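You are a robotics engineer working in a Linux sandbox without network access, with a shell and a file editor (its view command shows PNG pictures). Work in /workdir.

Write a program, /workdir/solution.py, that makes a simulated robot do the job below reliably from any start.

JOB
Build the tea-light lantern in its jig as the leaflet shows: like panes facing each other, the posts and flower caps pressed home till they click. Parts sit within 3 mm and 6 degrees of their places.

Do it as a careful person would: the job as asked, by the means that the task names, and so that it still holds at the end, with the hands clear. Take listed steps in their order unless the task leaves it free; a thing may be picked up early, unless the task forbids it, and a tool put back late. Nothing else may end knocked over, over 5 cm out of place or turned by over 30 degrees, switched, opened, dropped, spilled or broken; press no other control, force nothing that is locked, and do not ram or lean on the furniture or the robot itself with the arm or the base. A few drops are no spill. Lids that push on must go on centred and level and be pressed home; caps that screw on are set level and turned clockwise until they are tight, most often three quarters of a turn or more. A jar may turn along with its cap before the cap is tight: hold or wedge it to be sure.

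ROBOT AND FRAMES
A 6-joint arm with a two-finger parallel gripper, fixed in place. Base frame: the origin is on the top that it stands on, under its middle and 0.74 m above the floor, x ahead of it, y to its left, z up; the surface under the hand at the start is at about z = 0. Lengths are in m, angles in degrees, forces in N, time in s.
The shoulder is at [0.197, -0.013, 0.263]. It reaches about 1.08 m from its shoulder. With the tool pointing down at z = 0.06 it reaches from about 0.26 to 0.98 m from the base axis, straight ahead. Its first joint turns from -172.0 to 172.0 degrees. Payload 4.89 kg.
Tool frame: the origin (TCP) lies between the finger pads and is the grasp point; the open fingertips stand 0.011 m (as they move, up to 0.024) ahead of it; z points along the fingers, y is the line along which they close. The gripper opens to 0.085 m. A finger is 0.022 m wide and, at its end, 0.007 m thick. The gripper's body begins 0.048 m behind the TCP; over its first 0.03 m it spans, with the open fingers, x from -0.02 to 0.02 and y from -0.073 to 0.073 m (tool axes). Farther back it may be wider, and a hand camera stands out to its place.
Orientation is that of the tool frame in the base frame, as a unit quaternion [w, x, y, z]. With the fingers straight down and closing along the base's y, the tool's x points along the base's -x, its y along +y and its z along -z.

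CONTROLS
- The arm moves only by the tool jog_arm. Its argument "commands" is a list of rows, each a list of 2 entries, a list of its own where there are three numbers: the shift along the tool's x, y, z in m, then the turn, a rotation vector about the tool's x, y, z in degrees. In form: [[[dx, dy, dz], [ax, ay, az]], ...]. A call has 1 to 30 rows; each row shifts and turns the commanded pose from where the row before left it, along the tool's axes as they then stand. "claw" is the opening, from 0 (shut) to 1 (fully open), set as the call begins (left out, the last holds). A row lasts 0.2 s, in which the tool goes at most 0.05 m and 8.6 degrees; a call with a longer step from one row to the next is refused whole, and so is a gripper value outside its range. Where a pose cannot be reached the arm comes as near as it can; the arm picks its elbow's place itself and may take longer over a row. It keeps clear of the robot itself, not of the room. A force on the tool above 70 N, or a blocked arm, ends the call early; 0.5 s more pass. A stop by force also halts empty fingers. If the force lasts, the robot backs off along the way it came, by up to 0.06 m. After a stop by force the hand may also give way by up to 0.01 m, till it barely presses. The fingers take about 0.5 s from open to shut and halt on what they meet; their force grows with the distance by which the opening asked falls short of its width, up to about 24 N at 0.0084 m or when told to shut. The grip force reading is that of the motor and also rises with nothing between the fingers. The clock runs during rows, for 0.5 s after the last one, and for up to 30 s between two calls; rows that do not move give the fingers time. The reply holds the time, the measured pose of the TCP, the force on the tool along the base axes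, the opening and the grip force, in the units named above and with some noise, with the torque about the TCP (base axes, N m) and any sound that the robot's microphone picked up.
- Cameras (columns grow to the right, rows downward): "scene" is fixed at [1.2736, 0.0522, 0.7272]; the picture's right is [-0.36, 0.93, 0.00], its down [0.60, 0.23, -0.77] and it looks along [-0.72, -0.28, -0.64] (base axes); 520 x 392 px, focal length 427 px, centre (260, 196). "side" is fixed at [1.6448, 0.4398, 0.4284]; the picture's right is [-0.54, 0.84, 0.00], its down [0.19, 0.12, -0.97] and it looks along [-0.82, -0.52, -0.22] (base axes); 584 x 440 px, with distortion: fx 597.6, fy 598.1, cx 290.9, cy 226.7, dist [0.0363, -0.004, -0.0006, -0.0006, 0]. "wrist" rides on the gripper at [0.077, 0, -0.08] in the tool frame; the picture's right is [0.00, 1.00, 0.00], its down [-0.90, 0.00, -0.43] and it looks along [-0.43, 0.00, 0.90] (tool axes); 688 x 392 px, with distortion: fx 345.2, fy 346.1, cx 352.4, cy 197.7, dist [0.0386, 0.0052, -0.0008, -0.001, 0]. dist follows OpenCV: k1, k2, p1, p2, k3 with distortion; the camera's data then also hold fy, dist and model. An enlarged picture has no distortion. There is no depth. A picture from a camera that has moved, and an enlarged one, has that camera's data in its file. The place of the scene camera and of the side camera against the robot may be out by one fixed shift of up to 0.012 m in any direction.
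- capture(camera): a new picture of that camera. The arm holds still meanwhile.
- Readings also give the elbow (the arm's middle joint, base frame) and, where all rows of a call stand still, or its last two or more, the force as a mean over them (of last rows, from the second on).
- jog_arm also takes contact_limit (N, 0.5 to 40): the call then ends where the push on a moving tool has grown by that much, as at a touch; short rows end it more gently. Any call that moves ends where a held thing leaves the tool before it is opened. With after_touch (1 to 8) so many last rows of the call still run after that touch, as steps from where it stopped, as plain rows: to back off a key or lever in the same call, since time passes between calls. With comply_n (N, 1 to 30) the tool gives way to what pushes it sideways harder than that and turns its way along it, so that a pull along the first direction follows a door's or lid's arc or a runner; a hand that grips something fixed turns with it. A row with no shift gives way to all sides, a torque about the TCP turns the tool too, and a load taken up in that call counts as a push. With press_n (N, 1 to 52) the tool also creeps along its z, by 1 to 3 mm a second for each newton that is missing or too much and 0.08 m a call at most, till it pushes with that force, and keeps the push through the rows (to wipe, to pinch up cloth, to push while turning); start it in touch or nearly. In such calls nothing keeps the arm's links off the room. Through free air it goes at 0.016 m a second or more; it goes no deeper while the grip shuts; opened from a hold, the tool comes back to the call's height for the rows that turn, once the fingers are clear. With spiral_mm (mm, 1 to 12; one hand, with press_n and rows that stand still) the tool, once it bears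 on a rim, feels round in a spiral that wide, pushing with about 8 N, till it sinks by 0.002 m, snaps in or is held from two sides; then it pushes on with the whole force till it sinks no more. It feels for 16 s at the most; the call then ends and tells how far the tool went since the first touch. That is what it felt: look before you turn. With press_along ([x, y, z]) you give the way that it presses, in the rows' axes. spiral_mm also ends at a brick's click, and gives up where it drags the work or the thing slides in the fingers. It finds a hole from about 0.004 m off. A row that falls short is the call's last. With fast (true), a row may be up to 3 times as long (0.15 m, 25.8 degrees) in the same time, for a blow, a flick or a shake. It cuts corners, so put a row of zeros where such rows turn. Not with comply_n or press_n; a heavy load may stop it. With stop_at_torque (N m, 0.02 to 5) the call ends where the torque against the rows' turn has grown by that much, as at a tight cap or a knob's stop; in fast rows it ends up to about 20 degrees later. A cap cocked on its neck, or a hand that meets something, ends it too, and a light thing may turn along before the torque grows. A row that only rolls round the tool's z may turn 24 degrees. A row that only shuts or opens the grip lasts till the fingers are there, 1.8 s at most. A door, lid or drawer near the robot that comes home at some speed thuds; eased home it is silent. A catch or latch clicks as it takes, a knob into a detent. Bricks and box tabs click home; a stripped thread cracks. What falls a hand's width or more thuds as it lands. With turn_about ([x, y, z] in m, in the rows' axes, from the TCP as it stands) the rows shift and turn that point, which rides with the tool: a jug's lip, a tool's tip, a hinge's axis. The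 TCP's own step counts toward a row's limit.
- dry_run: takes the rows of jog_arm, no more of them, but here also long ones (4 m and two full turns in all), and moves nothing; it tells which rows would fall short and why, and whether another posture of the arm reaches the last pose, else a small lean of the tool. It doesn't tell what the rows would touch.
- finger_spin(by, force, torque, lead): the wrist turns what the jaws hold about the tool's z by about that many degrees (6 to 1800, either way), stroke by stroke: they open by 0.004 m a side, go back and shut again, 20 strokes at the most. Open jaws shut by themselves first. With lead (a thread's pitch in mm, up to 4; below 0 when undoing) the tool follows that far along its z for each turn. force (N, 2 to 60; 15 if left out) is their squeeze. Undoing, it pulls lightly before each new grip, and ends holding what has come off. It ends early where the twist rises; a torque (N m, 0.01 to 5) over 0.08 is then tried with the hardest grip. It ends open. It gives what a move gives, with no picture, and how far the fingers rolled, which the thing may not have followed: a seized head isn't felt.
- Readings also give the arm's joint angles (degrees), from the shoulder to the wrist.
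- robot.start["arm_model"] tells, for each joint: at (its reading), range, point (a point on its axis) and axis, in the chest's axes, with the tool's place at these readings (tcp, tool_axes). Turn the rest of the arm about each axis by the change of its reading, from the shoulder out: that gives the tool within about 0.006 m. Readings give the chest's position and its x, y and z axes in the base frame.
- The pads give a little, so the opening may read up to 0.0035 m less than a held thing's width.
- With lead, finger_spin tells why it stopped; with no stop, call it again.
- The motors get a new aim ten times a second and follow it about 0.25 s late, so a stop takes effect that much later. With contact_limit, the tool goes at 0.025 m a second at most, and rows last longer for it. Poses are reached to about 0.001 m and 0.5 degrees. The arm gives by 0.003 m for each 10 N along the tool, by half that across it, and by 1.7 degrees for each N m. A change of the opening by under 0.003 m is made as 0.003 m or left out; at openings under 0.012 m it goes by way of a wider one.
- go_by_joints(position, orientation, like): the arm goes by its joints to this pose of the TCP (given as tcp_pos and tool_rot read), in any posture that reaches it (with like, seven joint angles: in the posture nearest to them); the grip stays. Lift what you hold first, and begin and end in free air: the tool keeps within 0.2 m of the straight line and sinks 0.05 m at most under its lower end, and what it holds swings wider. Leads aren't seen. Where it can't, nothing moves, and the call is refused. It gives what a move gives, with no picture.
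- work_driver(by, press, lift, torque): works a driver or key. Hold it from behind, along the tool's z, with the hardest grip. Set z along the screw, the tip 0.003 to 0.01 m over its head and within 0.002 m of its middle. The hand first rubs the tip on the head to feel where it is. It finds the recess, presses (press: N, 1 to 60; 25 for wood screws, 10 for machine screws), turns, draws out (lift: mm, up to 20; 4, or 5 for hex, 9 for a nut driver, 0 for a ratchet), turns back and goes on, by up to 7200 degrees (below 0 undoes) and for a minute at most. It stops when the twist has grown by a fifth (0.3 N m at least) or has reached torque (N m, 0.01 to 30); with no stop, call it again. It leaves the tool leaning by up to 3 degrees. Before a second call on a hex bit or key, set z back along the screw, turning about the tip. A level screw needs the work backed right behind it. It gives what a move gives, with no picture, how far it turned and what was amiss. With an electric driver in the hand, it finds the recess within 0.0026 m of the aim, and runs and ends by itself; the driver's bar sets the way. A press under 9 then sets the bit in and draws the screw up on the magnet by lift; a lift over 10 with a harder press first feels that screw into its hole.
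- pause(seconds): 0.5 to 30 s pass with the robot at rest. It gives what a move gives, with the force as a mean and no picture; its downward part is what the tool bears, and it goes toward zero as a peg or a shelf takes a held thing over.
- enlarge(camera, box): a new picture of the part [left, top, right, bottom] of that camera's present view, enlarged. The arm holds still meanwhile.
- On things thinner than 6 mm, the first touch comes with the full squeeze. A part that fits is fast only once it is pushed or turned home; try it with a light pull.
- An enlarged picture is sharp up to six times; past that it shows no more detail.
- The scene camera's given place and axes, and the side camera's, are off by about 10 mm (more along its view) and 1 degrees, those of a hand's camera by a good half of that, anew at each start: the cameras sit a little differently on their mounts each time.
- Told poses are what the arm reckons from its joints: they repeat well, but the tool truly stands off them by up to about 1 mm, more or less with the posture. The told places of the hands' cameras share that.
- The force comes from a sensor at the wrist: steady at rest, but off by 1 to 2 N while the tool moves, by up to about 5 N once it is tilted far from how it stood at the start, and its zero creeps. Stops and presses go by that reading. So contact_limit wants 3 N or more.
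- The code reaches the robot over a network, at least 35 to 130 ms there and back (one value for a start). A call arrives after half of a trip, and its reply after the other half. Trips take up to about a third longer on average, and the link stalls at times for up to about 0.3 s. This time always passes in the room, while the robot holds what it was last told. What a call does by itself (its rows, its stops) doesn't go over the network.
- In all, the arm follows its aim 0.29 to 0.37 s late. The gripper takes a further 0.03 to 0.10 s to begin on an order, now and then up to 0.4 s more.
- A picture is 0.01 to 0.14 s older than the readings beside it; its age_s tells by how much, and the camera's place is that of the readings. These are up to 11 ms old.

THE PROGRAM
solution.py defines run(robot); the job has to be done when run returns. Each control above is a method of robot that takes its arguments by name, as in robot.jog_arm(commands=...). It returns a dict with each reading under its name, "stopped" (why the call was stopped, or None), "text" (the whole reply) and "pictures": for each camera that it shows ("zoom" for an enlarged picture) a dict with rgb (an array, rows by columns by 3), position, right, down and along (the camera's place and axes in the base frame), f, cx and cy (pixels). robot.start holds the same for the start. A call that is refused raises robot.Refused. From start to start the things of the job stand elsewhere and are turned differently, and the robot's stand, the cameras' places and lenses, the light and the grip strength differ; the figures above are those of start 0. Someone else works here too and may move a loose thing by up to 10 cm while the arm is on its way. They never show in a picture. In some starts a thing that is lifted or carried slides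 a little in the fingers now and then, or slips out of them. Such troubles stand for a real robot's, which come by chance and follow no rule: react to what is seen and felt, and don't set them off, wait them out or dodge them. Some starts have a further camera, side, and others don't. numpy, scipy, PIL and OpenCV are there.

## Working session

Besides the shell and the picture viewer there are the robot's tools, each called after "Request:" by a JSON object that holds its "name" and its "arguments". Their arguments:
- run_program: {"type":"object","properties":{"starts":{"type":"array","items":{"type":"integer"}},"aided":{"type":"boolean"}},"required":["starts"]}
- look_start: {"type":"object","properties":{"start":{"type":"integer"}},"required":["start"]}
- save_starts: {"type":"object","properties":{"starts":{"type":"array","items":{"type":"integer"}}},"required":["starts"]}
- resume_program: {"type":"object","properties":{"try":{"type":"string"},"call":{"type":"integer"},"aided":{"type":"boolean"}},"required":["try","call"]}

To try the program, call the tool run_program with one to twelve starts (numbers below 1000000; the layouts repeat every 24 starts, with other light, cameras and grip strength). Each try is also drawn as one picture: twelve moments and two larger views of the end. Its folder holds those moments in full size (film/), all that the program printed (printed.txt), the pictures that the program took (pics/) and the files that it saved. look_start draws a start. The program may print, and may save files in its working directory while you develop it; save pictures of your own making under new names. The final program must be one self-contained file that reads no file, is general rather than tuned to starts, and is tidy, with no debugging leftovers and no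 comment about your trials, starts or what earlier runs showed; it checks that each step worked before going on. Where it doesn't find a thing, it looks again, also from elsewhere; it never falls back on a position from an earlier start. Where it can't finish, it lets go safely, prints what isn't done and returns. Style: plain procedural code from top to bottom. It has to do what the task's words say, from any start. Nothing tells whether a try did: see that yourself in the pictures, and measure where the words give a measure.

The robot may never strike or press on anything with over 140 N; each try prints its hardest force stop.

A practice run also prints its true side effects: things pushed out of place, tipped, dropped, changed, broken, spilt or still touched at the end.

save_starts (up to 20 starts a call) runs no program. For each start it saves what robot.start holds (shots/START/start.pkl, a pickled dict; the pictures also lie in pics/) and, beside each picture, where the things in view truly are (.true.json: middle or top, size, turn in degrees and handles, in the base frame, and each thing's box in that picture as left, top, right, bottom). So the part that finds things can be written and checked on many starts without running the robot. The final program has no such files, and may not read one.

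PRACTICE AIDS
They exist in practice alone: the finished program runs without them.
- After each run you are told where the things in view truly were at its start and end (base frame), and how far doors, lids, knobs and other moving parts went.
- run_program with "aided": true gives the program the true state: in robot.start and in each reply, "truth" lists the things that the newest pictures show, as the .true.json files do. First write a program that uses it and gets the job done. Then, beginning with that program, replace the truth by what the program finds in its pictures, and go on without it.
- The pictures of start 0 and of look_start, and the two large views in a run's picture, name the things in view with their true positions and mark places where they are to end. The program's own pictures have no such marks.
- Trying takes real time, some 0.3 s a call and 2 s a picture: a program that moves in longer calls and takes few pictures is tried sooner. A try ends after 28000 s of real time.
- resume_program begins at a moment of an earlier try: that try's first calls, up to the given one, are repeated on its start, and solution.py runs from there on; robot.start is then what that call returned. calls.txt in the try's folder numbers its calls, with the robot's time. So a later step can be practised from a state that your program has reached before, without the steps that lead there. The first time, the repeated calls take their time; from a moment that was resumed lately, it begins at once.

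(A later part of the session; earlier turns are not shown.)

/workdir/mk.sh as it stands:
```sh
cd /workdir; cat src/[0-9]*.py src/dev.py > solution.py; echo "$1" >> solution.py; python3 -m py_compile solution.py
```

```bash
cd /workdir && cat src/50_look.py; cat src/dev.py
```

```text
# ---------------------------------------------------------------- looking for things

def wanted():
    """The things that still stand about; the post stand, which others resemble, comes after those."""
    return ["leaflet"] + [kind for kind in reversed(PARTS) if len(waiting[kind])]


def rivals(name):
    """The poses of the jig and of the other stands that were seen from close by, if this is a stand."""
    others = [other for other in STANDS if other != name and other in seen_in and other in known]
    return [known[other] for other in ["foot"] + others] if name in STANDS else []


def guess(name):
    """Take a thing's rough place from a new picture of the scene camera."""
    if "scene" not in now:
        now["scene"] = view_of(now["robot"].capture(camera="scene")["pictures"]["scene"])
    region = ((0.45, 0), 0.9) if name == "foot" else (known["foot"][:2, 3], 0.32 if name == "leaflet" else 0.64)
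    T, score = search(now["scene"], *look_of(name), *region, rivals(name))
    if score > 0.5:
        known[name] = T
    return score > 0.5


def viewpoint(target, distance, heading, tilt=0.0):
    T = hand((0, 0, 0), heading, tilt)
    return shifted(T, target - carry(T, LENS_AT + distance * LENS_AXES[:, 2]))


def go_and_look(target, distance, earlier=()):
    """Point the wrist camera down at a point, from well beside the places of any earlier views. Tells if it could."""
    def choice(heading, tilt):
        T = viewpoint(target, distance, heading, tilt)
        sameness = sum(max(0, 1 - gap(T @ pose(LENS_AT), lens(view)) / (0.55 * distance)) for view in earlier)
        return cost(T, balls, boxes) + abs(tilt + 10) / 40 + 8 * sameness, T

    balls, boxes = hand_balls(FULL_OPENING, now["load"]), obstacles()
    goal = easiest_goal([choice(*angles) for angles in grid(range(0, 360, 20), (-20, -10, 0, 15, 30, 45))], balls)
    if goal is not None:
        travel(goal, None if now["load"] else FULL_OPENING)
        now.pop("scene", None)
    return goal is not None


def look_at(name, target, distance):
    """Look down on a point for a thing, and note the other things that show well. Tells if it was found."""
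    if not go_and_look(target, distance):
        return False
    view = snap()
    for other in dict.fromkeys([name] + wanted()):
        look, period = look_of(other)
        if other != name and other in known and visible(view, look, known[other]) < 0.9:
            continue
        region = (known[other][:2, 3], 0.14) if other in known else (target, 0.5)
        T, score = search(view, look, period, *region, rivals(other))
        if score > (0.6 if other == name else 0.68) and visible(view, look, T) > (0.75 if other == name else 0.9):
            known[other], seen_in[other] = T, view
            if other in PARTS:
                known[other] = fit([view], edges_of(other), T, (10, 10, 0, 0, 0, 6 * bool(period)))[0]
    return seen_in.get(name) is view


def locate(name):
    """Find a thing with the wrist camera: where it is believed to be, else where the scene camera
    shows it, else from places all over the table."""
    distance, centre = (0.55, (0, 0.06, 0.12)) if name == "leaflet" else (0.38, (0, 0, 0.03))
    for _ in range(2):
        if name in known or guess(name):
            if look_at(name, carry(known[name], centre), distance):
                return
            del known[name]
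    for radius, bearing in grid([0.5, 0.8], [0, -35, -70, 35]):
        if look_at(name, radius * spin(bearing)[:3, 0], 0.5) and look_at(name, carry(known[name], centre), distance):
            return
        known.pop(name, None)
    raise Trouble(f"the {name} was not found")


def calibrate():
    """Find the foot's exact pose, and how the wrist camera sits on its mount, from views all round."""
    foot, views = known["foot"], []
    out = np.degrees(np.arctan2(foot[1, 3], foot[0, 3]))
    for heading, aside, distance in ((90, 0, 0.28), (90, 0, 0.17), (0, -0.1, 0.27), (0, 0.1, 0.27), (0, 0, 0.17), (-90, 0, 0.17), (-90, 0, 0.28)):
        T = viewpoint(carry(foot, FOOT_TOP * UP) + aside * spin(out)[:3, 1], distance, out + heading)
        if cost(T, hand_balls(FULL_OPENING), obstacles()) < 3:
            travel(T)
            views.append(snap(carry(foot, CORNERS + FOOT_TOP * UP), 0.025))
    foot, share, mount = fit(views, lantern_edges(), foot, (35, 35, 0, 0, 0, 5) + (20, 20, 20, 5, 5, 5))
    if share < 0.55:
        raise Trouble("the foot could not be measured")
    known["foot"], now["mount"] = foot, mount


def look_round():
    """Find what has not been seen from close by, so that the hand can keep clear of it."""
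    for name in wanted():
        if name not in seen_in:
            locate(name)


def survey():
    """Find the jig, measure the camera against it, and find everything else."""
    off_the_mast = pose(AXIS) @ spin(max(0, -95 - posture(now["at"])[0])) @ pose(-AXIS) @ now["at"]
    move(*arc(now["at"], raised(off_the_mast, max(0, 0.34 - now["at"][2, 3])), 0))
    if guess("foot"):
        for name in wanted():
            guess(name)
    locate("foot")
    calibrate()
    seen_in.clear()
    look_round()


def best_stray(part, views, near, hints):
    """How well, from 0 to 1, a part that has got away shows near a point or at some likely poses, and its pose."""
    def vacant(points):
        return (distances(points, boxes).min(0) > -0.003) & np.all(np.linalg.norm(points[:, None] - others, axis=2) > 0.015, 1)

    boxes, middle, found = obstacles(), middle_of(part), [(0.0, np.eye(4))]
    others = np.reshape([carry(T, middle) for kind, T in parts_in_place() if kind == part["kind"]], (-1, 3))
    for attitudes, look, edges, spans, turns in lies_of(part):
        look, edges = [(colours, points - middle) for colours, points in look], placed(pose(-middle), edges)
        attitudes = pose(turn=np.array(attitudes))
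        likely = [T @ pose(middle) for T in hints if (T[2, 2] > 0.7) == (attitudes[0, 2, 2] > 0.7) or len(attitudes) > 1]
        for T in search_in_space(views, look, attitudes, near, vacant) + likely:
            for turn in turns:
                T, share, _ = fit(views, edges, T @ pose(turn=(0, turn, 0)), spans)
                if vacant(T[None, :3, 3])[0]:
                    found.append((share * likeness_in_all(views, look, T[None])[0], T @ pose(-middle)))
    return max(found, key=lambda entry: entry[0])


def right_way_up(part, views, T):
    """A pane's outline is the same upside down, but its picture is not."""
    def shade(z):
        points = carry(T @ FACE, grid(np.linspace(-0.012, 0.012, 9), z + np.linspace(-0.004, 0.004, 3), [0]))
        return np.mean([cv2.remap(view["rgb"], np.float32(project(view, points)[None]), None, cv2.INTER_LINEAR)[0]
                        @ part["outline"][0, 15:] for view in views])

    if part["kind"] == "pane" and T[2, 2] < 0.7 and shade(0.008) + shade(0.016) < shade(-0.008) + shade(-0.016):
        return T @ pose(2 * middle_of(part), (0, 180, 0))
    return T


def find_stray(part):
    """Search for a part that has got away: back along its trail, then all over the table. What shows
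    from afar is measured from close by."""
    source, lost = now["trail"][0], now["trail"][-1]
    spots = list(np.linspace(lost, source, 1 + int(np.linalg.norm((lost - source)[:2]) / 0.2 + 0.6)) * [1, 1, 0])
    for spot in sorted(known["foot"][:3, 3] + grid(*[np.arange(-0.6, 0.7, 0.2)] * 2, [0]), key=lambda spot: np.linalg.norm(spot - lost)):
        if np.linalg.norm(spot - spots, axis=1).min() > 0.12 and distances([spot + 0.21 * UP], obstacles()).min() > 0.05:
            spots.append(spot)
    corners = grid([-1, 1], [-1, 1], [0]) * (0.015 + max(part["size"][0], part["size"][3] / 2))
    for near in spots[:20]:
        near, hints = near + 0.02 * UP, [now["source"], known["foot"] @ part["seat"]]
        for distance, needed in ((0.38, 0.2), (0.25, 0.36)):
            views = []
            while len(views) < 3 and go_and_look(near, distance, views):
                views.append(snap(near + corners if distance < 0.3 else None))
            score, T = best_stray(part, views, near, hints) if views else (0.0, None)
            if score < needed:
                break
            near, hints = carry(T, middle_of(part)), hints + [T]
        else:
            return right_way_up(part, views, T)
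    raise Trouble("it was not found again")


# ================= dev only
import pickle, time as _time, traceback
LOG=[]; _T0=_time.process_time()
def ps(T): return f"{(T[:3,3]*1000).round(1).tolist()} {turn_of(T).round(1).tolist()}"
_read=read
def read(reply):
    now['reply']=reply
    if reply.get('heard') or (reply['stopped'] and 'changed by' not in reply['stopped']): say('  !',reply.get('heard'),(reply['stopped'] or '')[:60],reply['tcp_pos'])
    if 'left the tool' in str(reply['stopped']) or reply.get('heard') not in (None,'snap'):
        now['robot'].pause(seconds=1); say('  DROP from',(now['source'][:3,3]*1000).round().tolist() if 'source' in now else '')
        for cam in ('wrist','scene'):
            r=now['robot'].capture(camera=cam); LOG.append(dict(tag='drop '+cam,c=view_of(r['pictures'][cam],now['at'] if cam=='wrist' else None),mount=now['mount'],at=now['at'],load=now['load'],known=dict(known),waiting=dict(waiting),built=list(built),truth=r.get('truth'),t=reply['time_s']))
            say('   ',[(t['centre'],t['tilt']) for t in r.get('truth') or [] if now['kind'].split()[0] in t['name']])
    k=[k for k in reply if 'reach' in k]
    if k: say('  !',k)
    return _read(reply)
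def say(*a): LOG.append(dict(tag='say',text=' '.join(map(str,a)))); OUT.append(f"{now.get('reply',{}).get('time_s',0):5.0f} "+' '.join(map(str,a)))
OUT=[]
import sys as _sys
def caller(k=2):
    f=_sys._getframe(k); o=[]
    while f and len(o)<2:
        if f.f_code.co_name not in('measure','snap','<genexpr>','<lambda>'): o.append(f.f_code.co_name)
        f=f.f_back
    return o[0]
_snap=snap
def snap(around=None,margin=.008):
    v=_snap(around,margin); LOG.append(dict(tag=caller()+' '+now.get('kind',''),step=now.get('k'),c=dict(v),mount=now['mount'],at=now['at'],load=now['load'],known=dict(known),waiting=dict(waiting),built=list(built),truth=now['reply'].get('truth'),t=now['reply']['time_s'])); return v
_measure=measure
def measure(model,T,free,*a,**k):
    F,s,*rest=_measure(model,T,free,*a,**k); LOG[-1].update(model=model,T=T,free=free,found=F,share=s); n=sum('c' in e for e in LOG)-1; tr=''
    if caller()=='approach' and LOG[-1]['truth']: tr=versus(F)
    say(f'  #{n}',caller(),ps(inverse(T)@F),f'{s:.2f}',tr); return (F,s,*rest)
def nearest(T):
    sz=PARTS[now['kind']]['size']; c=(sz[2]+sz[3])/2*UP if now['kind']!='roof frame' else .0105*UP
    L=[t for t in now['reply'].get('truth') or [] if now['kind'].split()[0] in t['name'] and 'stand' not in t['name'] and 'rack' not in t['name']]
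    return (min(L,key=lambda t:np.linalg.norm(t['centre']-carry(T,c))) if L else None),c
def versus(T):
    t,c=nearest(T)
    return f"| true-est {((carry(inverse(T),t['centre'])-c)*1000).round(1).tolist()} t{t['tilt']}" if t else ''
_measure_load=measure_load
def measure_load(*a):
    _measure_load(*a); OUT[-1]+=versus(now['at']@now['load'][1])
_search=search
def search(view,look,period,near,radius,taken):
    T,s=_search(view,look,period,near,radius,taken); fl=_sys._getframe(1).f_locals; name=fl.get('other',fl.get('name')); now.setdefault('sr',[]).append(f"{name[:4]} {s:.2f}"+(f" d{gap(T,known[name])*1000:.0f}" if name in known else '')); return T,s
_look_at=look_at
def look_at(*a,**k):
    if now.get('sr'): say('  guess',', '.join(now.pop('sr')))
    v=_look_at(*a,**k); say(f"  #{sum('c' in e for e in LOG)-1} look",', '.join(now.pop('sr',[]))); return v
_move=move
def move(*p,**k):
    r=_move(*p,**k)
    if ('contact_limit' in k or 'press_n' in k) and caller()!='take' or r:
        h=''
        if now['load'] and 'seat' in now: d=inverse(known['foot']@now['seat'])@now['at']@now['load'][1]; h=(d[:3,3]*1000).round(1).tolist()
        say('  ',caller(),'spiral' if 'spiral_mm' in k else k.get('press_n','touch'),r,h,round(now['at'][2,3]*1000,1),now['reply']['ft_force'])
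    return r
_choose=choose_hold
def choose_hold(*a):
    h,T=_choose(*a); G=T@h['grip']; p=posture(G)
    if caller()!='is_seated': say('  NOTE grip' if caller()=='retrieve' else '  grip',(T[:2,3]*1000).round(),'tilt',h['tilt'],'low',h['low'],'roll',round(p[1]),'stretch',round(p[2],3),'room',(np.sort(room(G,hand_balls(opening_for(h)),obstacles(but=T)))[:3]*1000).round())
    return h,T
_best=best_stray
def best_stray(part,views,near,hints):
    s,T=_best(part,views,near,hints); say(f"  NOTE #{sum('c' in e for e in LOG)-1} stray {len(views)} views",(near[:2]*1000).round().tolist(),f'{s:.2f}',(carry(T,middle_of(part))*1000).round().tolist(),'t',round(np.degrees(np.arccos(np.clip(T[2,2],-1,1)))),versus(T))
    [e for e in LOG if 'c' in e][-1].update(stray=T,near=near,hints=hints,nviews=len(views),k=len(built))
    for v in views: v.pop('maps',None)
    return s,T
DROPS={}; ONLY=None
_travel=travel
def travel(goal,opening=None):
    k=now.get('k')
    if now['load'] and k in DROPS:
        f=DROPS.pop(k); rng=np.random.default_rng(k+int(abs(now['at'][0,3])*1e4)); way=way_to(goal,hand_balls(now['width'],now['load']))
        way=[T for T in way if T[2,3]>max(U[2,3] for U in way)-.03]; way=way[:max(1,int(len(way)*f))]; way.append(within_reach(way[-1]@pose(turn=rng.normal(size=3)*7)))
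        move(*way,rest=2); h=now['load'][0]; now['load']=None; move(rest=1,opening=h['width']+.01); now['robot'].pause(seconds=1.5); raise Trouble('DEV drop')
    return _travel(goal,opening)
_install=install
def install(part):
    now['k']=[p is part for p in STEPS].index(True)
    if ONLY and now['k'] not in ONLY: return
    now['kind']=part['kind']; now['seat']=part['seat']; say(part['kind'],part.get('colour','')); return _install(part)
_calibrate=calibrate
def calibrate():
    _calibrate(); say('calibrated',ps(known['foot']),ps(now['mount']))
_print=print
def print(*a): say('>>',*a); _print(*a)
_run=run
def run(robot):
    try: _run(robot)
    except Exception: _print(traceback.format_exc()[-900:]); say(traceback.format_exc())
    finally:
        pickle.dump([e for e in LOG if 'c' in e],open('log.pkl','wb')); open('out.txt','w').write('\n'.join(OUT)+f'\ncpu {_time.process_time()-_T0:.0f}\n')
FLIPS={}; LOOKONLY=False
_fetch=fetch
def fetch(part):
    if now['k'] not in FLIPS: return _fetch(part)
    over=FLIPS.pop(now['k']); kind=part['kind']; locate(kind)
    hold,place=choose_hold(holds(part,(-65,) if over>100 else (-45,),(np.eye(4),),0,over,low=.001),[known[kind]])
    found,there=approach(hold,place); waiting[kind]=waiting[kind][:0]; now.update(source=found,trail=[place[:3,3]])
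    take(hold,found); put_down(); now['tried']=[]; now['source']=found
    if LOOKONLY:
        let_go(); near=now['trail'][-1]*[1,1,0]+.02*UP
        for d in (.38,.25):
            views=[]
            while len(views)<3 and go_and_look(near,d,views):
                views.append(snap(near+grid([-1,1],[-1,1],[0])*.05 if d<.3 else None))
            [e for e in LOG if 'c' in e][-1].update(near=near,nviews=len(views),hints=[found],k=now['k'])
            t=[t for t in now['reply']['truth'] if kind.split()[0] in t['name']]; say('NOTE flipped',sum('c' in e for e in LOG)-1,[(t['centre'],t['tilt']) for t in t])
            if t: near=np.array(t[0]['centre'])
        raise StopIteration
    raise Trouble('DEV flip')
_install2=install
def install(part):
    try: _install2(part)
    except StopIteration: pass
```

```bash
cd /workdir && cat src/60_job.py
```

```text
# ---------------------------------------------------------------- holding a part
# A hold is a part together with the tool's pose in its frame.

TILTS = (0, -10, 10, -20, 20, -30, 30, -40, 40)


def holds(part, tilts=TILTS, rests=(np.eye(4),), bother=0, over=None, **changes):
    """The holds at these tilts of the tool on a part that rests in one of these poses, the best first.
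    With over, the part is not set in but put down, turned over by that angle. A tilted finger
    holds a flat part with its lower corner."""
    part, result = dict(part, over=over, **changes), []
    tip = fingertip(part["width"])
    for tilt, side in grid(tilts, part["sides"]):
        corner = np.clip(tilt / 3000, -0.006, 0.006) * (part["inset"] < 0.01)
        T = hand((0, side, 0), 0, tilt) @ pose((-corner, 0, part["inset"] - tip))
        T = raised(T, part["low"] - carry(T, grid([-0.011, 0.011], [0], [tip]))[:, 2].min())
        result += [dict(part, tilt=tilt, rest=rest, grip=inverse(rest) @ T, bother=bother + abs(tilt - tilts[0]) / 8 + k / 2)
                   for k, rest in enumerate(rests)]
    return result


def stray_holds(part):
    """The holds on a part that may lie anyhow. The last of them only move it to where the first can be taken."""
    def lying(height, places, yaws=(0,)):
        return [spin(yaw) @ pose((-z, 0, height), (0, 90, 0)) for z in places for yaw in yaws]

    kind, slanted = part["kind"], (-45, -55, -35)
    if kind in ("cup", "tea light", "cap"):
        overturned, high = [pose(part["size"][3] * UP, (0, 180, 0))], part["size"][3] - 0.005
        return (holds(part, low=max(part["low"], 0.0015)) + holds(part, bother=2, low=high)
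                + holds(part, (-65,), overturned, 0, 120, low=0.001) + holds(part, TILTS, overturned, 10, 0, low=high))
    if kind == "post":
        low = dict(low=0.002, inset=0.009, hover=0.06, lift=0.04)
        best = holds(part, slanted, lying(0.009, (0.07, 0.085, 0.055)), 0, 90, **low)
        others = holds(part, (0, -25), lying(0.009, (0.05, 0.03, 0.07, 0.01, 0.09), (0, 180)), 10, 0, then=best[0], **low)
        return holds(part) + best + others
    if kind == "pane":
        aslant = dict(held_edges=part["outline"], short=0.042, lift=0.04)
        flat = dict(aslant, width=0.085, low=0.0, inset=0.005, held=(0.9, 3, 10, 10, 0.5, 0.5))
        best = (holds(part, slanted + (-25, -62), [T @ spin(90) for T in lying(0.0015, [0.08])], **flat)
                + holds(part, (35, 25), [T @ spin(90) for T in lying(0.0015, [0.08], [180])], 3, **flat))
        others = holds(part, (0, -25), [T @ spin(90) for T in lying(0.0015, (0.048, 0.075, 0.02), (0, 180))], 14, 0, then=best[0], **flat)
        return holds(part) + best + others + holds(part, slanted, lying(0.0425, [0.08]), low=0.055, held=(3, 0.5, 10, 0.3, 10, 0.5), **aslant)
    return holds(part)


def opening_for(hold):
    return min(FULL_OPENING, hold["width"] + 0.014)


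def ways_in(hold, held):
    """Each way round that a held part can be set in: its cost, and the seat turned that way."""
    balls, boxes = hand_balls(opening_for(hold)), obstacles()
    turned = [hold["seat"] @ spin(yaw) for yaw in range(0, 360, hold["turn"])]
    return [(cost(raised(known["foot"] @ T @ inverse(held), hold["short"]), balls, boxes), T) for T in turned]


def choose_hold(holds, places):
    """The easiest hold on any of the parts at these poses, and that pose turned to suit it.
    What has been tried on this part already is not readily tried again."""
    choices = []
    for hold in holds:
        bother, balls = hold["bother"], hand_balls(opening_for(hold))
        if bother < min((choice[0] for choice in choices), default=np.inf):
            if hold["over"] is None:
                bother += min(12, *(choice[0] / 4 for choice in ways_in(hold, inverse(hold["grip"]))))
            for place in places:
                boxes = obstacles(but=place)
                for T in (place @ spin(yaw) for yaw in range(0, 360, hold["turn"])):
                    if T[2, :3] @ hold["rest"][2, :3] > 0.7:
                        grasp = T @ hold["grip"]
                        repeats = sum(gap(grasp, old) < 0.012 and angle_between(grasp, old) < 25 for old in now["tried"])
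                        choices.append((bother + 4 * repeats + cost_from_above(grasp, balls, boxes) + strain(raised(grasp, hold["lift"])), hold, T))
    hold, T = easiest(choices)
    now["tried"].append(T @ hold["grip"])
    return hold, T


def backed_off(T, distance):
    """A tool pose moved up in the plane of its pads."""
    return shifted(T, distance * (UP - T[2, 1] * T[:3, 1]))


def approach(hold, place):
    """Go over a part, and measure it if it stands upright. Gives its pose, and whether it is there."""
    travel(backed_off(place @ hold["grip"], hold["hover"]), opening_for(hold))
    if place[2, 2] < 0.995:
        return place, True
    found, share, _ = measure(hold["edges"], place, hold["waiting"])
    return pose((*found[:2, 3], place[2, 3]), np.degrees(np.arctan2(found[1, 0], found[0, 0])) * UP), share > 0.35


def take(hold, place):
    """Lower the fingers round a part, grip it and lift it clear."""
    grasp, by_edges = place @ hold["grip"], hold["width"] > 0.08
    now.update(aim=now["at"], clicked=False)
    move(backed_off(grasp, hold["hover"] - 0.015))
    if move(raised(grasp, -0.004 * by_edges), step=0.005, contact_limit=5):
        height = (now["at"] - grasp)[2, 3]
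        if height > 0.002:
            raise Trouble("the fingers met something on their way down")
        grasp = raised(grasp, height + 0.002 * (not by_edges))
        move(grasp)
    move(rest=1, opening=hold["width"] - 0.012 if by_edges else 0)
    if abs(now["width"] - hold["width"]) > min(0.004, hold["width"] / 2):
        raise Trouble("the fingers did not close on it")
    now["load"] = hold, inverse(grasp) @ place
    move(raised(grasp, 0.025), step=0.01)
    move(raised(grasp, hold["lift"]), step=0.03)


def release():
    hold, now["load"] = now["load"][0], None
    move(rest=1, opening=opening_for(hold))
    move(now["at"] @ pose(-0.02 * UP), within_reach(raised(now["at"] @ pose(-0.02 * UP), hold["hover"] - 0.02)))


def put_down():
    """Set the held part down on a free spot near the jig, where it is easy to take again."""
    (hold, held), boxes, choices = now["load"], obstacles(), []
    balls, over = hand_balls(opening_for(hold), now["load"]), hold["over"] or 0
    height = -(carry(hand((0, 0, 0), 0, hold["tilt"] + over), balls[:, :3])[:, 2] - balls[:, 3]).min()
    for radius, bearing, heading in grid([0.19, 0.27], range(0, 360, 15), range(0, 360, 30)):
        spot = carry(known["foot"], radius * spin(bearing)[:3, 0])
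        T = hand(spot + (height + 0.005) * UP, heading, hold["tilt"] + over)
        later = cost_from_above(T @ held @ hold.get("then", hold)["grip"], hand_balls(opening_for(hold)), boxes)
        crowding = 100 * max(0, 0.12 - distances([spot], boxes)[1:].min())
        choices.append((cost_from_above(T, balls, boxes) + later + crowding, raised(T, 0.015)))
    goal = easiest_goal(choices, balls)
    if goal is None:
        raise Trouble("there is no place to put it down")
    travel(goal)
    move(raised(goal, -0.015 if over > 90 else -0.023), step=0.004, contact_limit=3)
    now["source"] = now["at"] @ held
    release()


def let_go():
    """Put down what is held, or else open the fingers a little and rise clear."""
    if now["load"]:
        put_down()
    move(rest=1, opening=now["width"] + 0.012)
    move(within_reach(raised(now["at"], np.clip(0.2 - now["at"][2, 3], 0.02, 0.07))))


# ---------------------------------------------------------------- the steps

def colour_at(place):
    pixels = project(seen_in["pane"], carry(place, grid(np.linspace(-0.04, 0.04, 9), [0], [0.093])))
    columns, rows = np.rint(pixels[in_picture(seen_in["pane"], pixels)]).astype(int).T
    return max(("orange", "blue"), key=lambda colour: colour_maps(seen_in["pane"])[colour][rows, columns].sum())


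def fetch(part):
    """Take the handiest of the waiting parts. From here on it has a trail, by which it can be found again."""
    kind = part["kind"]
    for _ in range(3):
        locate(kind)
        places = known[kind] @ pose(waiting[kind])
        hold, place = choose_hold(holds(part), [T for T in places if kind != "pane" or colour_at(T) == part["colour"]])
        found, there = approach(hold, place)
        if there:
            break
    waiting[kind] = waiting[kind][[gap(T, place) > 0.001 for T in places]]
    now.update(source=found, trail=[place[:3, 3]])
    if not there:
        raise Trouble("it is not where it was seen")
    take(hold, found)


def retrieve(part):
    """Find a part that has got away and take it again, unless it turns out to sit on its seat."""
    place, seat = find_stray(part), known["foot"] @ part["seat"]
    now.update(source=place, trail=[place[:3, 3]])
    if gap(place, seat) > part["play"] or place[2, 2] < 0.997:
        hold, place = choose_hold(stray_holds(part), [place])
        found, there = approach(hold, place)
        if not there:
            raise Trouble("it is not where it was seen")
        take(hold, found)


def measure_load(edges, spans):
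    """Measure how the part sits in the fingers, where it may have slid or swung. A round part rights
    itself on its seat, so only its place counts."""
    hold, held = now["load"]
    pivot = pose(carry(inverse(held), (fingertip(hold["width"]) - hold["inset"]) * UP))
    believed = now["at"] @ held @ pivot
    found, share, _ = measure(placed(inverse(pivot), edges), believed, spans)
    if hold["turn"] < 90:
        found[:3, :3] = believed[:3, :3]
    if share > 0.3:
        now["load"] = hold, inverse(now["at"]) @ found @ inverse(pivot)


def measure_lantern():
    """Follow the foot through the play that it has in its jig."""
    foot, share, _ = measure(lantern_edges(), known["foot"], (2, 2, 0, 0, 0, 1))
    if share > 0.3 and gap(foot, known["foot"]) < 0.003:
        known["foot"] = foot


def set_in():
    """Bring the held part over its seat and lower it in, feeling for the way if it lands on an edge."""
    hold = now["load"][0]
    seat, = easiest(ways_in(*now["load"]))

    def tool_at(height):
        return raised(known["foot"] @ seat @ inverse(now["load"][1]), height)

    def height():
        return (inverse(known["foot"] @ seat) @ now["at"] @ now["load"][1])[2, 3]

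    for swing in (0, 3.5, 3.5, 3.5):
        travel(tool_at(hold["entry"] + max(0.032, hold["hover"] - 0.015)))
        measure_load(hold.get("held_edges", hold["edges"]), np.maximum(hold["held"], (0, 0, 0, 0, swing, 0)))
        if hold["kind"] == "post":
            measure_load(TIP_EDGES, (0, 0, 0, 0.4, 3.5, 0))
        if now["at"][2, 2] < -0.85:
            measure_lantern()
        now["aim"] = now["at"]
        move(tool_at(hold["entry"] + 0.008), rest=3)
        now["aim"] = now["at"]
        move(tool_at(hold["entry"] + 0.003), tool_at(max(-0.002, hold["short"] - 0.015)), step=0.005, contact_limit=5)
        for feel in ({}, {}, {"spiral_mm": 2.5}):
            if hold["kind"] != "pane" and height() > hold["short"]:
                move(rest=4, press_n=8, press_along=(-now["at"][2, :3]).tolist(), **feel)
        if height() < hold["short"]:
            return release()
        move(raised(now["at"], hold["entry"] + 0.02 - height()), step=0.01)
    raise Trouble("it would not go in")


def is_seated(part):
    """Look from above whether a part sits on its seat; one that is yet to click stands a little proud."""
    hold, place = choose_hold(holds(part), [raised(known["foot"] @ part["seat"], part["short"])])
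    place = raised(place, (0.001 if part["press"] else 0) - part["short"])
    travel(raised(place @ hold["grip"], hold["hover"]), opening_for(hold))
    found, share, view = measure(part.get("seated_edges", part["edges"]), place, part["seated"])
    colour = likeness(view, lies_of(part)[0][1][:1], found[None])[0]
    return share > 0.35 and colour > 0.2 and gap(found, place) < part["play"]


def press_home(part):
    """Press on a part with the shut fingers until it clicks."""
    place = known["foot"] @ part["seat"]
    top = carry(place, (part["press"] + fingertip(0)) * UP)
    balls, boxes = hand_balls(0), obstacles()
    heading = np.degrees(np.arctan2(-now["at"][0, 1], now["at"][1, 1]))
    T, = easiest((cost(T, balls, boxes), T) for T in (hand(top, heading + turn) for turn in range(0, 360, 30)))
    travel(raised(T, 0.01), 0)
    now["aim"] = now["at"]
    if move(raised(T, 0.005), raised(T, -0.004), step=0.004, contact_limit=4):
        for force in (20, 28, 36):
            move(rest=3, press_n=force)
            if now["clicked"]:
                break
    move(raised(now["at"], 0.04))
    if not now["clicked"]:
        raise Trouble("it did not click home")


def bring_to_seat(part):
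    """Get a part onto its seat, from where it waits or from where it has got to."""
    if not now["trail"]:
        fetch(part)
    elif not is_seated(part):
        retrieve(part)
    if now["load"] and now["load"][0]["over"] is not None:
        raise Trouble("it has to be put down and taken anew")
    if now["load"]:
        set_in()
        if not is_seated(part):
            raise Trouble("it does not sit right")


def install(part):
    """Do one step of the leaflet, trying again from wherever a failed try leaves the part."""
    troubles = []
    now.update(trail=[], tried=[])
    for _ in range(15):
        try:
            if troubles:
                look_round()
                let_go()
            bring_to_seat(part)
            if part["press"]:
                press_home(part)
            built.append(part)
            return
        except (Trouble, now["robot"].Refused) as trouble:
            print(f"The {part['kind']}: {trouble}.")
            troubles.append(str(trouble))
            if troubles[-4:] == [str(trouble)] * 4:
                break
    raise Trouble(f"the {part['kind']} could not be set in")


def run(robot):
    for table in (now, known, seen_in, waiting, built):
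        table.clear()
    now.update(robot=robot, load=None, mount=np.eye(4))
    read(robot.start)
    now["aim"] = now["at"]
    waiting.update({kind: SLOTS.get(kind, np.zeros((1, 3))) for kind in PARTS})
    try:
        survey()
        for part in STEPS:
            install(part)
        print("The lantern is built.")
    except (Trouble, robot.Refused) as trouble:
        print(f"Stopped, as {trouble}. Not done: {', '.join(part['kind'] for part in STEPS[len(built):])}.")
    try:
        let_go()
    except Trouble:
        if now["load"]:
            move(raised(now["at"], -now["at"][2, 3]), step=0.005, contact_limit=3)
            release()
```

Request:
{"name": "run_program", "arguments": {"starts": [83,86,87,84,88], "aided": true}}

```text
start 83: the program ran to its end; ended at 208 s after 129 calls; force stops 0; side effects: none; picture: runs/042_start83/film.png
truly, at the start (base frame, m): brass cup middle [0.539, -0.423, 0.006], turned 175.0 degrees; pink tea light middle [0.712, -0.452, 0.008], turned -11.0 degrees; orange pane middle [0.337, -0.371, 0.054], turned 176.0 degrees; blue pane middle [0.222, -0.363, 0.054], turned 176.0 degrees; orange pane middle [0.218, -0.42, 0.054], turned 176.0 degrees; blue pane middle [0.333, -0.427, 0.054], turned 176.0 degrees; roof frame middle [0.677, -0.323, 0.011], turned 83.0 degrees; corner post middle [0.366, -0.232, 0.068], turned 151.0 degrees; corner post middle [0.318, -0.205, 0.068], turned 151.0 degrees; corner post middle [0.27, -0.178, 0.068], turned 151.0 degrees; corner post middle [0.222, -0.151, 0.068], turned 151.0 degrees; flower cap middle [0.882, -0.163, 0.026], turned -143.0 degrees; flower cap middle [0.913, -0.204, 0.026], turned -93.0 degrees; flower cap middle [0.945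, -0.246, 0.026], turned -43.0 degrees; flower cap middle [0.976, -0.288, 0.026], turned 7.0 degrees; lantern foot middle [0.5, -0.285, 0.02], turned 180.0 degrees
truly, at the end (base frame, m): brass cup middle [0.499, -0.285, 0.033], turned -118.0 degrees; pink tea light middle [0.5, -0.285, 0.037], turned -11.0 degrees; orange pane middle [0.337, -0.371, 0.054], turned 176.0 degrees; blue pane middle [0.222, -0.363, 0.054], turned 176.0 degrees; orange pane middle [0.218, -0.42, 0.054], turned 176.0 degrees; blue pane middle [0.333, -0.427, 0.054], turned 176.0 degrees; roof frame middle [0.677, -0.323, 0.011], turned 83.0 degrees; corner post middle [0.366, -0.232, 0.068], turned 151.0 degrees; corner post middle [0.318, -0.205, 0.068], turned 151.0 degrees; corner post middle [0.27, -0.178, 0.068], turned 151.0 degrees; corner post middle [0.222, -0.151, 0.068], turned 151.0 degrees; flower cap middle [0.882, -0.163, 0.026], turned -143.0 degrees; flower cap middle [0.913, -0.204, 0.026], turned -93.0 degrees; flower cap middle [0.945, -0.246, 0.026], turned -43.0 degrees; flower cap middle [0.976, -0.288, 0.026], turned 7.0 degrees; lantern foot middle [0.5, -0.285, 0.02], turned 180.0 degrees
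The cup: DEV flip.
The cup: it has to be put down and taken anew.
The tea light: the hand has no room or reach for it.
The lantern is built.

start 86: the program ran to its end; ended at 332 s after 290 calls; force stops 0; side effects: none; picture: runs/042_start86/film.png
truly, at the start (base frame, m): brass cup middle [0.111, -0.45, 0.006], turned -131.0 degrees; pink tea light middle [0.166, -0.62, 0.008], turned 136.0 degrees; orange pane middle [0.287, -0.801, 0.054], turned -91.0 degrees; blue pane middle [0.286, -0.916, 0.054], turned -91.0 degrees; orange pane middle [0.343, -0.917, 0.054], turned -91.0 degrees; blue pane middle [0.344, -0.802, 0.054], turned -91.0 degrees; roof frame middle [0.394, -0.322, 0.011], turned 4.0 degrees; corner post middle [0.175, -0.766, 0.068], turned -89.0 degrees; corner post middle [0.176, -0.821, 0.068], turned -89.0 degrees; corner post middle [0.177, -0.876, 0.068], turned -89.0 degrees; corner post middle [0.178, -0.931, 0.068], turned -89.0 degrees; flower cap middle [0.265, -0.159, 0.026], turned -72.0 degrees; flower cap middle [0.314, -0.143, 0.026], turned -22.0 degrees; flower cap middle [0.363, -0.126, 0.026], turned 28.0 degrees; flower cap middle [0.413, -0.11, 0.026], turned 78.0 degrees; peg strip middle [0.339, -0.134, 0.014], turned -72.0 degrees
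truly, at the end (base frame, m): brass cup middle [0.285, -0.55, 0.033], turned -145.0 degrees; pink tea light middle [0.286, -0.55, 0.037], turned 178.0 degrees; orange pane middle [0.287, -0.801, 0.054], turned -91.0 degrees; blue pane middle [0.286, -0.916, 0.054], turned -91.0 degrees; orange pane middle [0.343, -0.917, 0.054], turned -91.0 degrees; blue pane middle [0.344, -0.802, 0.054], turned -91.0 degrees; roof frame middle [0.394, -0.322, 0.011], turned 4.0 degrees; corner post middle [0.175, -0.766, 0.068], turned -89.0 degrees; corner post middle [0.176, -0.821, 0.068], turned -89.0 degrees; corner post middle [0.177, -0.876, 0.068], turned -89.0 degrees; corner post middle [0.178, -0.931, 0.068], turned -89.0 degrees; flower cap middle [0.265, -0.159, 0.026], turned -72.0 degrees; flower cap middle [0.314, -0.143, 0.026], turned -22.0 degrees; flower cap middle [0.363, -0.126, 0.026], turned 28.0 degrees; flower cap middle [0.413, -0.11, 0.026], turned 78.0 degrees; lantern foot middle [0.285, -0.55, 0.02], turned -90.0 degrees
The cup: DEV flip.
The cup: it has to be put down and taken anew.
The tea light: DEV flip.
The tea light: it has to be put down and taken anew.
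The lantern is built.

start 87: the program ran to its end; ended at 327 s after 188 calls; force stops 0; side effects: none; picture: runs/042_start87/film.png
truly, at the start (base frame, m): brass cup middle [0.722, -0.217, 0.006], turned 25.0 degrees; pink tea light middle [0.476, -0.148, 0.008], turned -67.0 degrees; orange pane middle [0.307, -0.409, 0.054], turned 171.0 degrees; blue pane middle [0.194, -0.392, 0.054], turned 171.0 degrees; orange pane middle [0.185, -0.448, 0.054], turned 171.0 degrees; blue pane middle [0.299, -0.465, 0.054], turned 171.0 degrees; roof frame middle [0.718, -0.341, 0.011], turned 171.0 degrees; corner post middle [0.313, -0.182, 0.068], turned -160.0 degrees; corner post middle [0.261, -0.201, 0.068], turned -160.0 degrees; corner post middle [0.21, -0.22, 0.068], turned -160.0 degrees; corner post middle [0.158, -0.24, 0.068], turned -160.0 degrees; flower cap middle [0.935, -0.195, 0.026], turned -178.0 degrees; flower cap middle [0.937, -0.247, 0.026], turned -128.0 degrees; flower cap middle [0.939, -0.299, 0.026], turned -78.0 degrees; flower cap middle [0.94, -0.351, 0.026], turned -28.0 degrees; pane stand middle [0.246, -0.428, 0.013], turned 171.0 degrees
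truly, at the end (base frame, m): brass cup middle [0.55, -0.285, 0.033], turned 177.0 degrees; pink tea light middle [0.55, -0.285, 0.037], turned -57.0 degrees; orange pane middle [0.307, -0.409, 0.054], turned 171.0 degrees; blue pane middle [0.194, -0.392, 0.054], turned 171.0 degrees; orange pane middle [0.185, -0.448, 0.054], turned 171.0 degrees; blue pane middle [0.299, -0.465, 0.054], turned 171.0 degrees; roof frame middle [0.718, -0.341, 0.011], turned 171.0 degrees; corner post middle [0.313, -0.182, 0.068], turned -160.0 degrees; corner post middle [0.261, -0.201, 0.068], turned -160.0 degrees; corner post middle [0.21, -0.22, 0.068], turned -160.0 degrees; corner post middle [0.158, -0.24, 0.068], turned -160.0 degrees; flower cap middle [0.935, -0.195, 0.026], turned -178.0 degrees; flower cap middle [0.937, -0.247, 0.026], turned -128.0 degrees; flower cap middle [0.939, -0.299, 0.026], turned -78.0 degrees; flower cap middle [0.94, -0.351, 0.026], turned -28.0 degrees; lantern foot middle [0.55, -0.285, 0.02], turned -180.0 degrees
The cup: DEV flip.
The cup: it has to be put down and taken anew.
The tea light: DEV flip.
The tea light: it has to be put down and taken anew.
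The lantern is built.

start 84: the program ran to its end; ended at 233 s after 133 calls; force stops 0; side effects: none; picture: runs/042_start84/film.png
truly, at the start (base frame, m): brass cup middle [0.742, -0.228, 0.006], turned -164.0 degrees; pink tea light middle [0.513, -0.02, 0.008], turned 72.0 degrees; orange pane middle [0.721, -0.388, 0.054], turned -44.0 degrees; blue pane middle [0.803, -0.469, 0.054], turned -44.0 degrees; orange pane middle [0.843, -0.428, 0.054], turned -44.0 degrees; blue pane middle [0.761, -0.347, 0.054], turned -44.0 degrees; roof frame middle [0.393, -0.374, 0.011], turned -51.0 degrees; corner post middle [0.563, -0.455, 0.068], turned -50.0 degrees; corner post middle [0.598, -0.498, 0.068], turned -50.0 degrees; corner post middle [0.633, -0.54, 0.068], turned -50.0 degrees; corner post middle [0.668, -0.583, 0.068], turned -50.0 degrees; flower cap middle [0.369, 0.028, 0.026], turned -63.0 degrees; flower cap middle [0.416, 0.052, 0.026], turned -13.0 degrees; flower cap middle [0.462, 0.076, 0.026], turned 37.0 degrees; flower cap middle [0.508, 0.1, 0.026], turned 87.0 degrees; post stand middle [0.616, -0.519, 0.01], turned -50.0 degrees
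truly, at the end (base frame, m): brass cup middle [0.591, -0.257, 0.033], turned -179.0 degrees; pink tea light middle [0.591, -0.258, 0.037], turned 125.0 degrees; orange pane middle [0.721, -0.388, 0.054], turned -44.0 degrees; blue pane middle [0.803, -0.469, 0.054], turned -44.0 degrees; orange pane middle [0.843, -0.428, 0.054], turned -44.0 degrees; blue pane middle [0.761, -0.347, 0.054], turned -44.0 degrees; roof frame middle [0.393, -0.374, 0.011], turned -51.0 degrees; corner post middle [0.563, -0.455, 0.068], turned -50.0 degrees; corner post middle [0.598, -0.498, 0.068], turned -50.0 degrees; corner post middle [0.633, -0.54, 0.068], turned -50.0 degrees; corner post middle [0.668, -0.583, 0.068], turned -50.0 degrees; flower cap middle [0.369, 0.028, 0.026], turned -63.0 degrees; flower cap middle [0.416, 0.052, 0.026], turned -13.0 degrees; flower cap middle [0.462, 0.076, 0.026], turned 37.0 degrees; flower cap middle [0.508, 0.1, 0.026], turned 87.0 degrees; lantern foot middle [0.591, -0.258, 0.02], turned -45.0 degrees
The cup: the hand has no room or reach for it.
The tea light: DEV flip.
The tea light: it has to be put down and taken anew.
The lantern is built.

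start 88: the program ran to its end; ended at 220 s after 135 calls; force stops 0; side effects: none; picture: runs/042_start88/film.png
truly, at the start (base frame, m): brass cup middle [0.525, 0.437, 0.006], turned 87.0 degrees; pink tea light middle [0.834, 0.643, 0.008], turned 172.0 degrees; orange pane middle [0.437, 0.021, 0.054], turned -152.0 degrees; blue pane middle [0.336, -0.034, 0.054], turned -152.0 degrees; orange pane middle [0.363, -0.084, 0.054], turned -152.0 degrees; blue pane middle [0.464, -0.029, 0.054], turned -152.0 degrees; roof frame middle [0.859, 0.267, 0.011], turned -145.0 degrees; corner post middle [0.346, 0.306, 0.068], turned -114.0 degrees; corner post middle [0.323, 0.256, 0.068], turned -114.0 degrees; corner post middle [0.3, 0.206, 0.068], turned -114.0 degrees; corner post middle [0.277, 0.156, 0.068], turned -114.0 degrees; flower cap middle [0.625, 0.559, 0.026], turned -118.0 degrees; flower cap middle [0.671, 0.534, 0.026], turned -68.0 degrees; flower cap middle [0.717, 0.509, 0.026], turned -18.0 degrees; flower cap middle [0.763, 0.485, 0.026], turned 32.0 degrees; pane stand middle [0.4, -0.031, 0.013], turned -152.0 degrees
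truly, at the end (base frame, m): brass cup middle [0.555, 0.222, 0.033], turned -11.0 degrees; pink tea light middle [0.555, 0.223, 0.037], turned 175.0 degrees; orange pane middle [0.437, 0.021, 0.054], turned -152.0 degrees; blue pane middle [0.336, -0.034, 0.054], turned -152.0 degrees; orange pane middle [0.363, -0.084, 0.054], turned -152.0 degrees; blue pane middle [0.464, -0.029, 0.054], turned -152.0 degrees; roof frame middle [0.859, 0.267, 0.011], turned -145.0 degrees; corner post middle [0.346, 0.306, 0.068], turned -114.0 degrees; corner post middle [0.323, 0.256, 0.068], turned -114.0 degrees; corner post middle [0.3, 0.206, 0.068], turned -114.0 degrees; corner post middle [0.277, 0.156, 0.068], turned -114.0 degrees; flower cap middle [0.625, 0.559, 0.026], turned -118.0 degrees; flower cap middle [0.671, 0.534, 0.026], turned -68.0 degrees; flower cap middle [0.717, 0.509, 0.026], turned -18.0 degrees; flower cap middle [0.763, 0.485, 0.026], turned 32.0 degrees; lantern foot middle [0.555, 0.223, 0.02], turned -135.0 degrees
The cup: DEV flip.
The cup: it has to be put down and taken anew.
The tea light: the hand has no room or reach for it.
The lantern is built.
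```

```bash
cd /workdir && cp -r src src_v6 && python3 rep.py 042 | tail -30; bash mk.sh "DROPS={3:.5,7:.6,12:.5}"
```

```text
cup  146 NOTE #24 stray 3 views [784.0,-150.0] 0.70 [780.0,-147.0,6.0] t 4 | true-est [0.2,-0.9,0.3] t0
cup  160 NOTE #27 stray 3 views [780.0,-147.0] 0.85 [780.0,-148.0,5.0] t 0 | true-est [0.1,-0.5,0.6] t0
cup  160 NOTE grip [ 780. -148.] tilt 0.0 low 0.003 roll 73 stretch 0.621 room [ 5. 77. 87.]
tea   210 >> The tea light: DEV flip.
tea   216 #34 is_seated [-2.9,-1.2,0.0] [0.0,0.0,-0.0] 0.25 
tea   232 NOTE #37 stray 3 views [783.0,-149.0] 0.81 [781.0,-146.0,7.0] t 178 | true-est [0.5,-0.2,-1.0] t180
tea   245 NOTE #40 stray 3 views [781.0,-146.0] 0.81 [782.0,-146.0,7.0] t 179 | true-est [0.5,0.5,-1.3] t180
tea   245 NOTE grip [ 781. -146.] tilt -65.0 low 0.001 roll -38 stretch 0.773 room [ 2. 53. 66.]
tea   257 >> The tea light: it has to be put down and taken anew.
tea   274 #41 is_seated [-2.6,0.0,0.0] [0.0,0.0,-0.0] 0.27 
tea   286 NOTE #44 stray 3 views [784.0,-149.0] 0.88 [779.0,-141.0,9.0] t 4 | true-est [-0.2,-0.2,-0.7] t0
tea   300 NOTE #47 stray 3 views [779.0,-141.0] 0.94 [779.0,-141.0,8.0] t 1 | true-est [0.3,-0.2,-0.2] t0
tea   300 NOTE grip [ 779. -141.] tilt 0.0 low 0.005 roll 75 stretch 0.618 room [ 7. 83. 93.]
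tea   318 set_in touch True [-0.1,0.4,4.0] 60.7 [0.9,-1.1,2.4]
tea   324 >> The lantern is built.
== 042_start88
cup  71 >> The cup: DEV flip.
cup  78 #15 is_seated [-1.3,1.7,0.0] [0.0,0.0,0.0] 0.17 
cup  90 NOTE #18 stray 3 views [422.0,457.0] 0.83 [420.0,459.0,5.0] t 178 | true-est [0.6,0.6,-0.9] t180
cup  103 NOTE #21 stray 3 views [420.0,459.0] 0.86 [420.0,459.0,6.0] t 180 | true-est [0.6,0.5,-0.1] t180
cup  103 NOTE grip [420. 459.] tilt -65.0 low 0.001 roll 63 stretch 0.427 room [ 4. 23. 33.]
cup  115 >> The cup: it has to be put down and taken anew.
cup  131 #22 is_seated [-1.2,0.8,0.0] [0.0,0.0,0.0] 0.16 
cup  143 NOTE #25 stray 3 views [421.0,457.0] 0.63 [413.0,460.0,5.0] t 2 | true-est [-1.4,-0.3,1.2] t0
cup  157 NOTE #28 stray 3 views [413.0,460.0] 0.83 [413.0,459.0,6.0] t 0 | true-est [0.9,-0.8,0.3] t0
cup  157 NOTE grip [413. 459.] tilt 0.0 low 0.003 roll 21 stretch 0.463 room [ 6. 88. 95.]
tea   184 >> The tea light: the hand has no room or reach for it.
tea   191 #35 approach [0.0,0.0,0.0] [0.0,0.0,0.0] 0.00 | true-est [-3.9,-74.2,0.0] t0
tea   213 set_in touch True [-0.4,-0.7,3.9] 62.9 [0.4,-1.1,2.8]
tea   218 >> The lantern is built.
```

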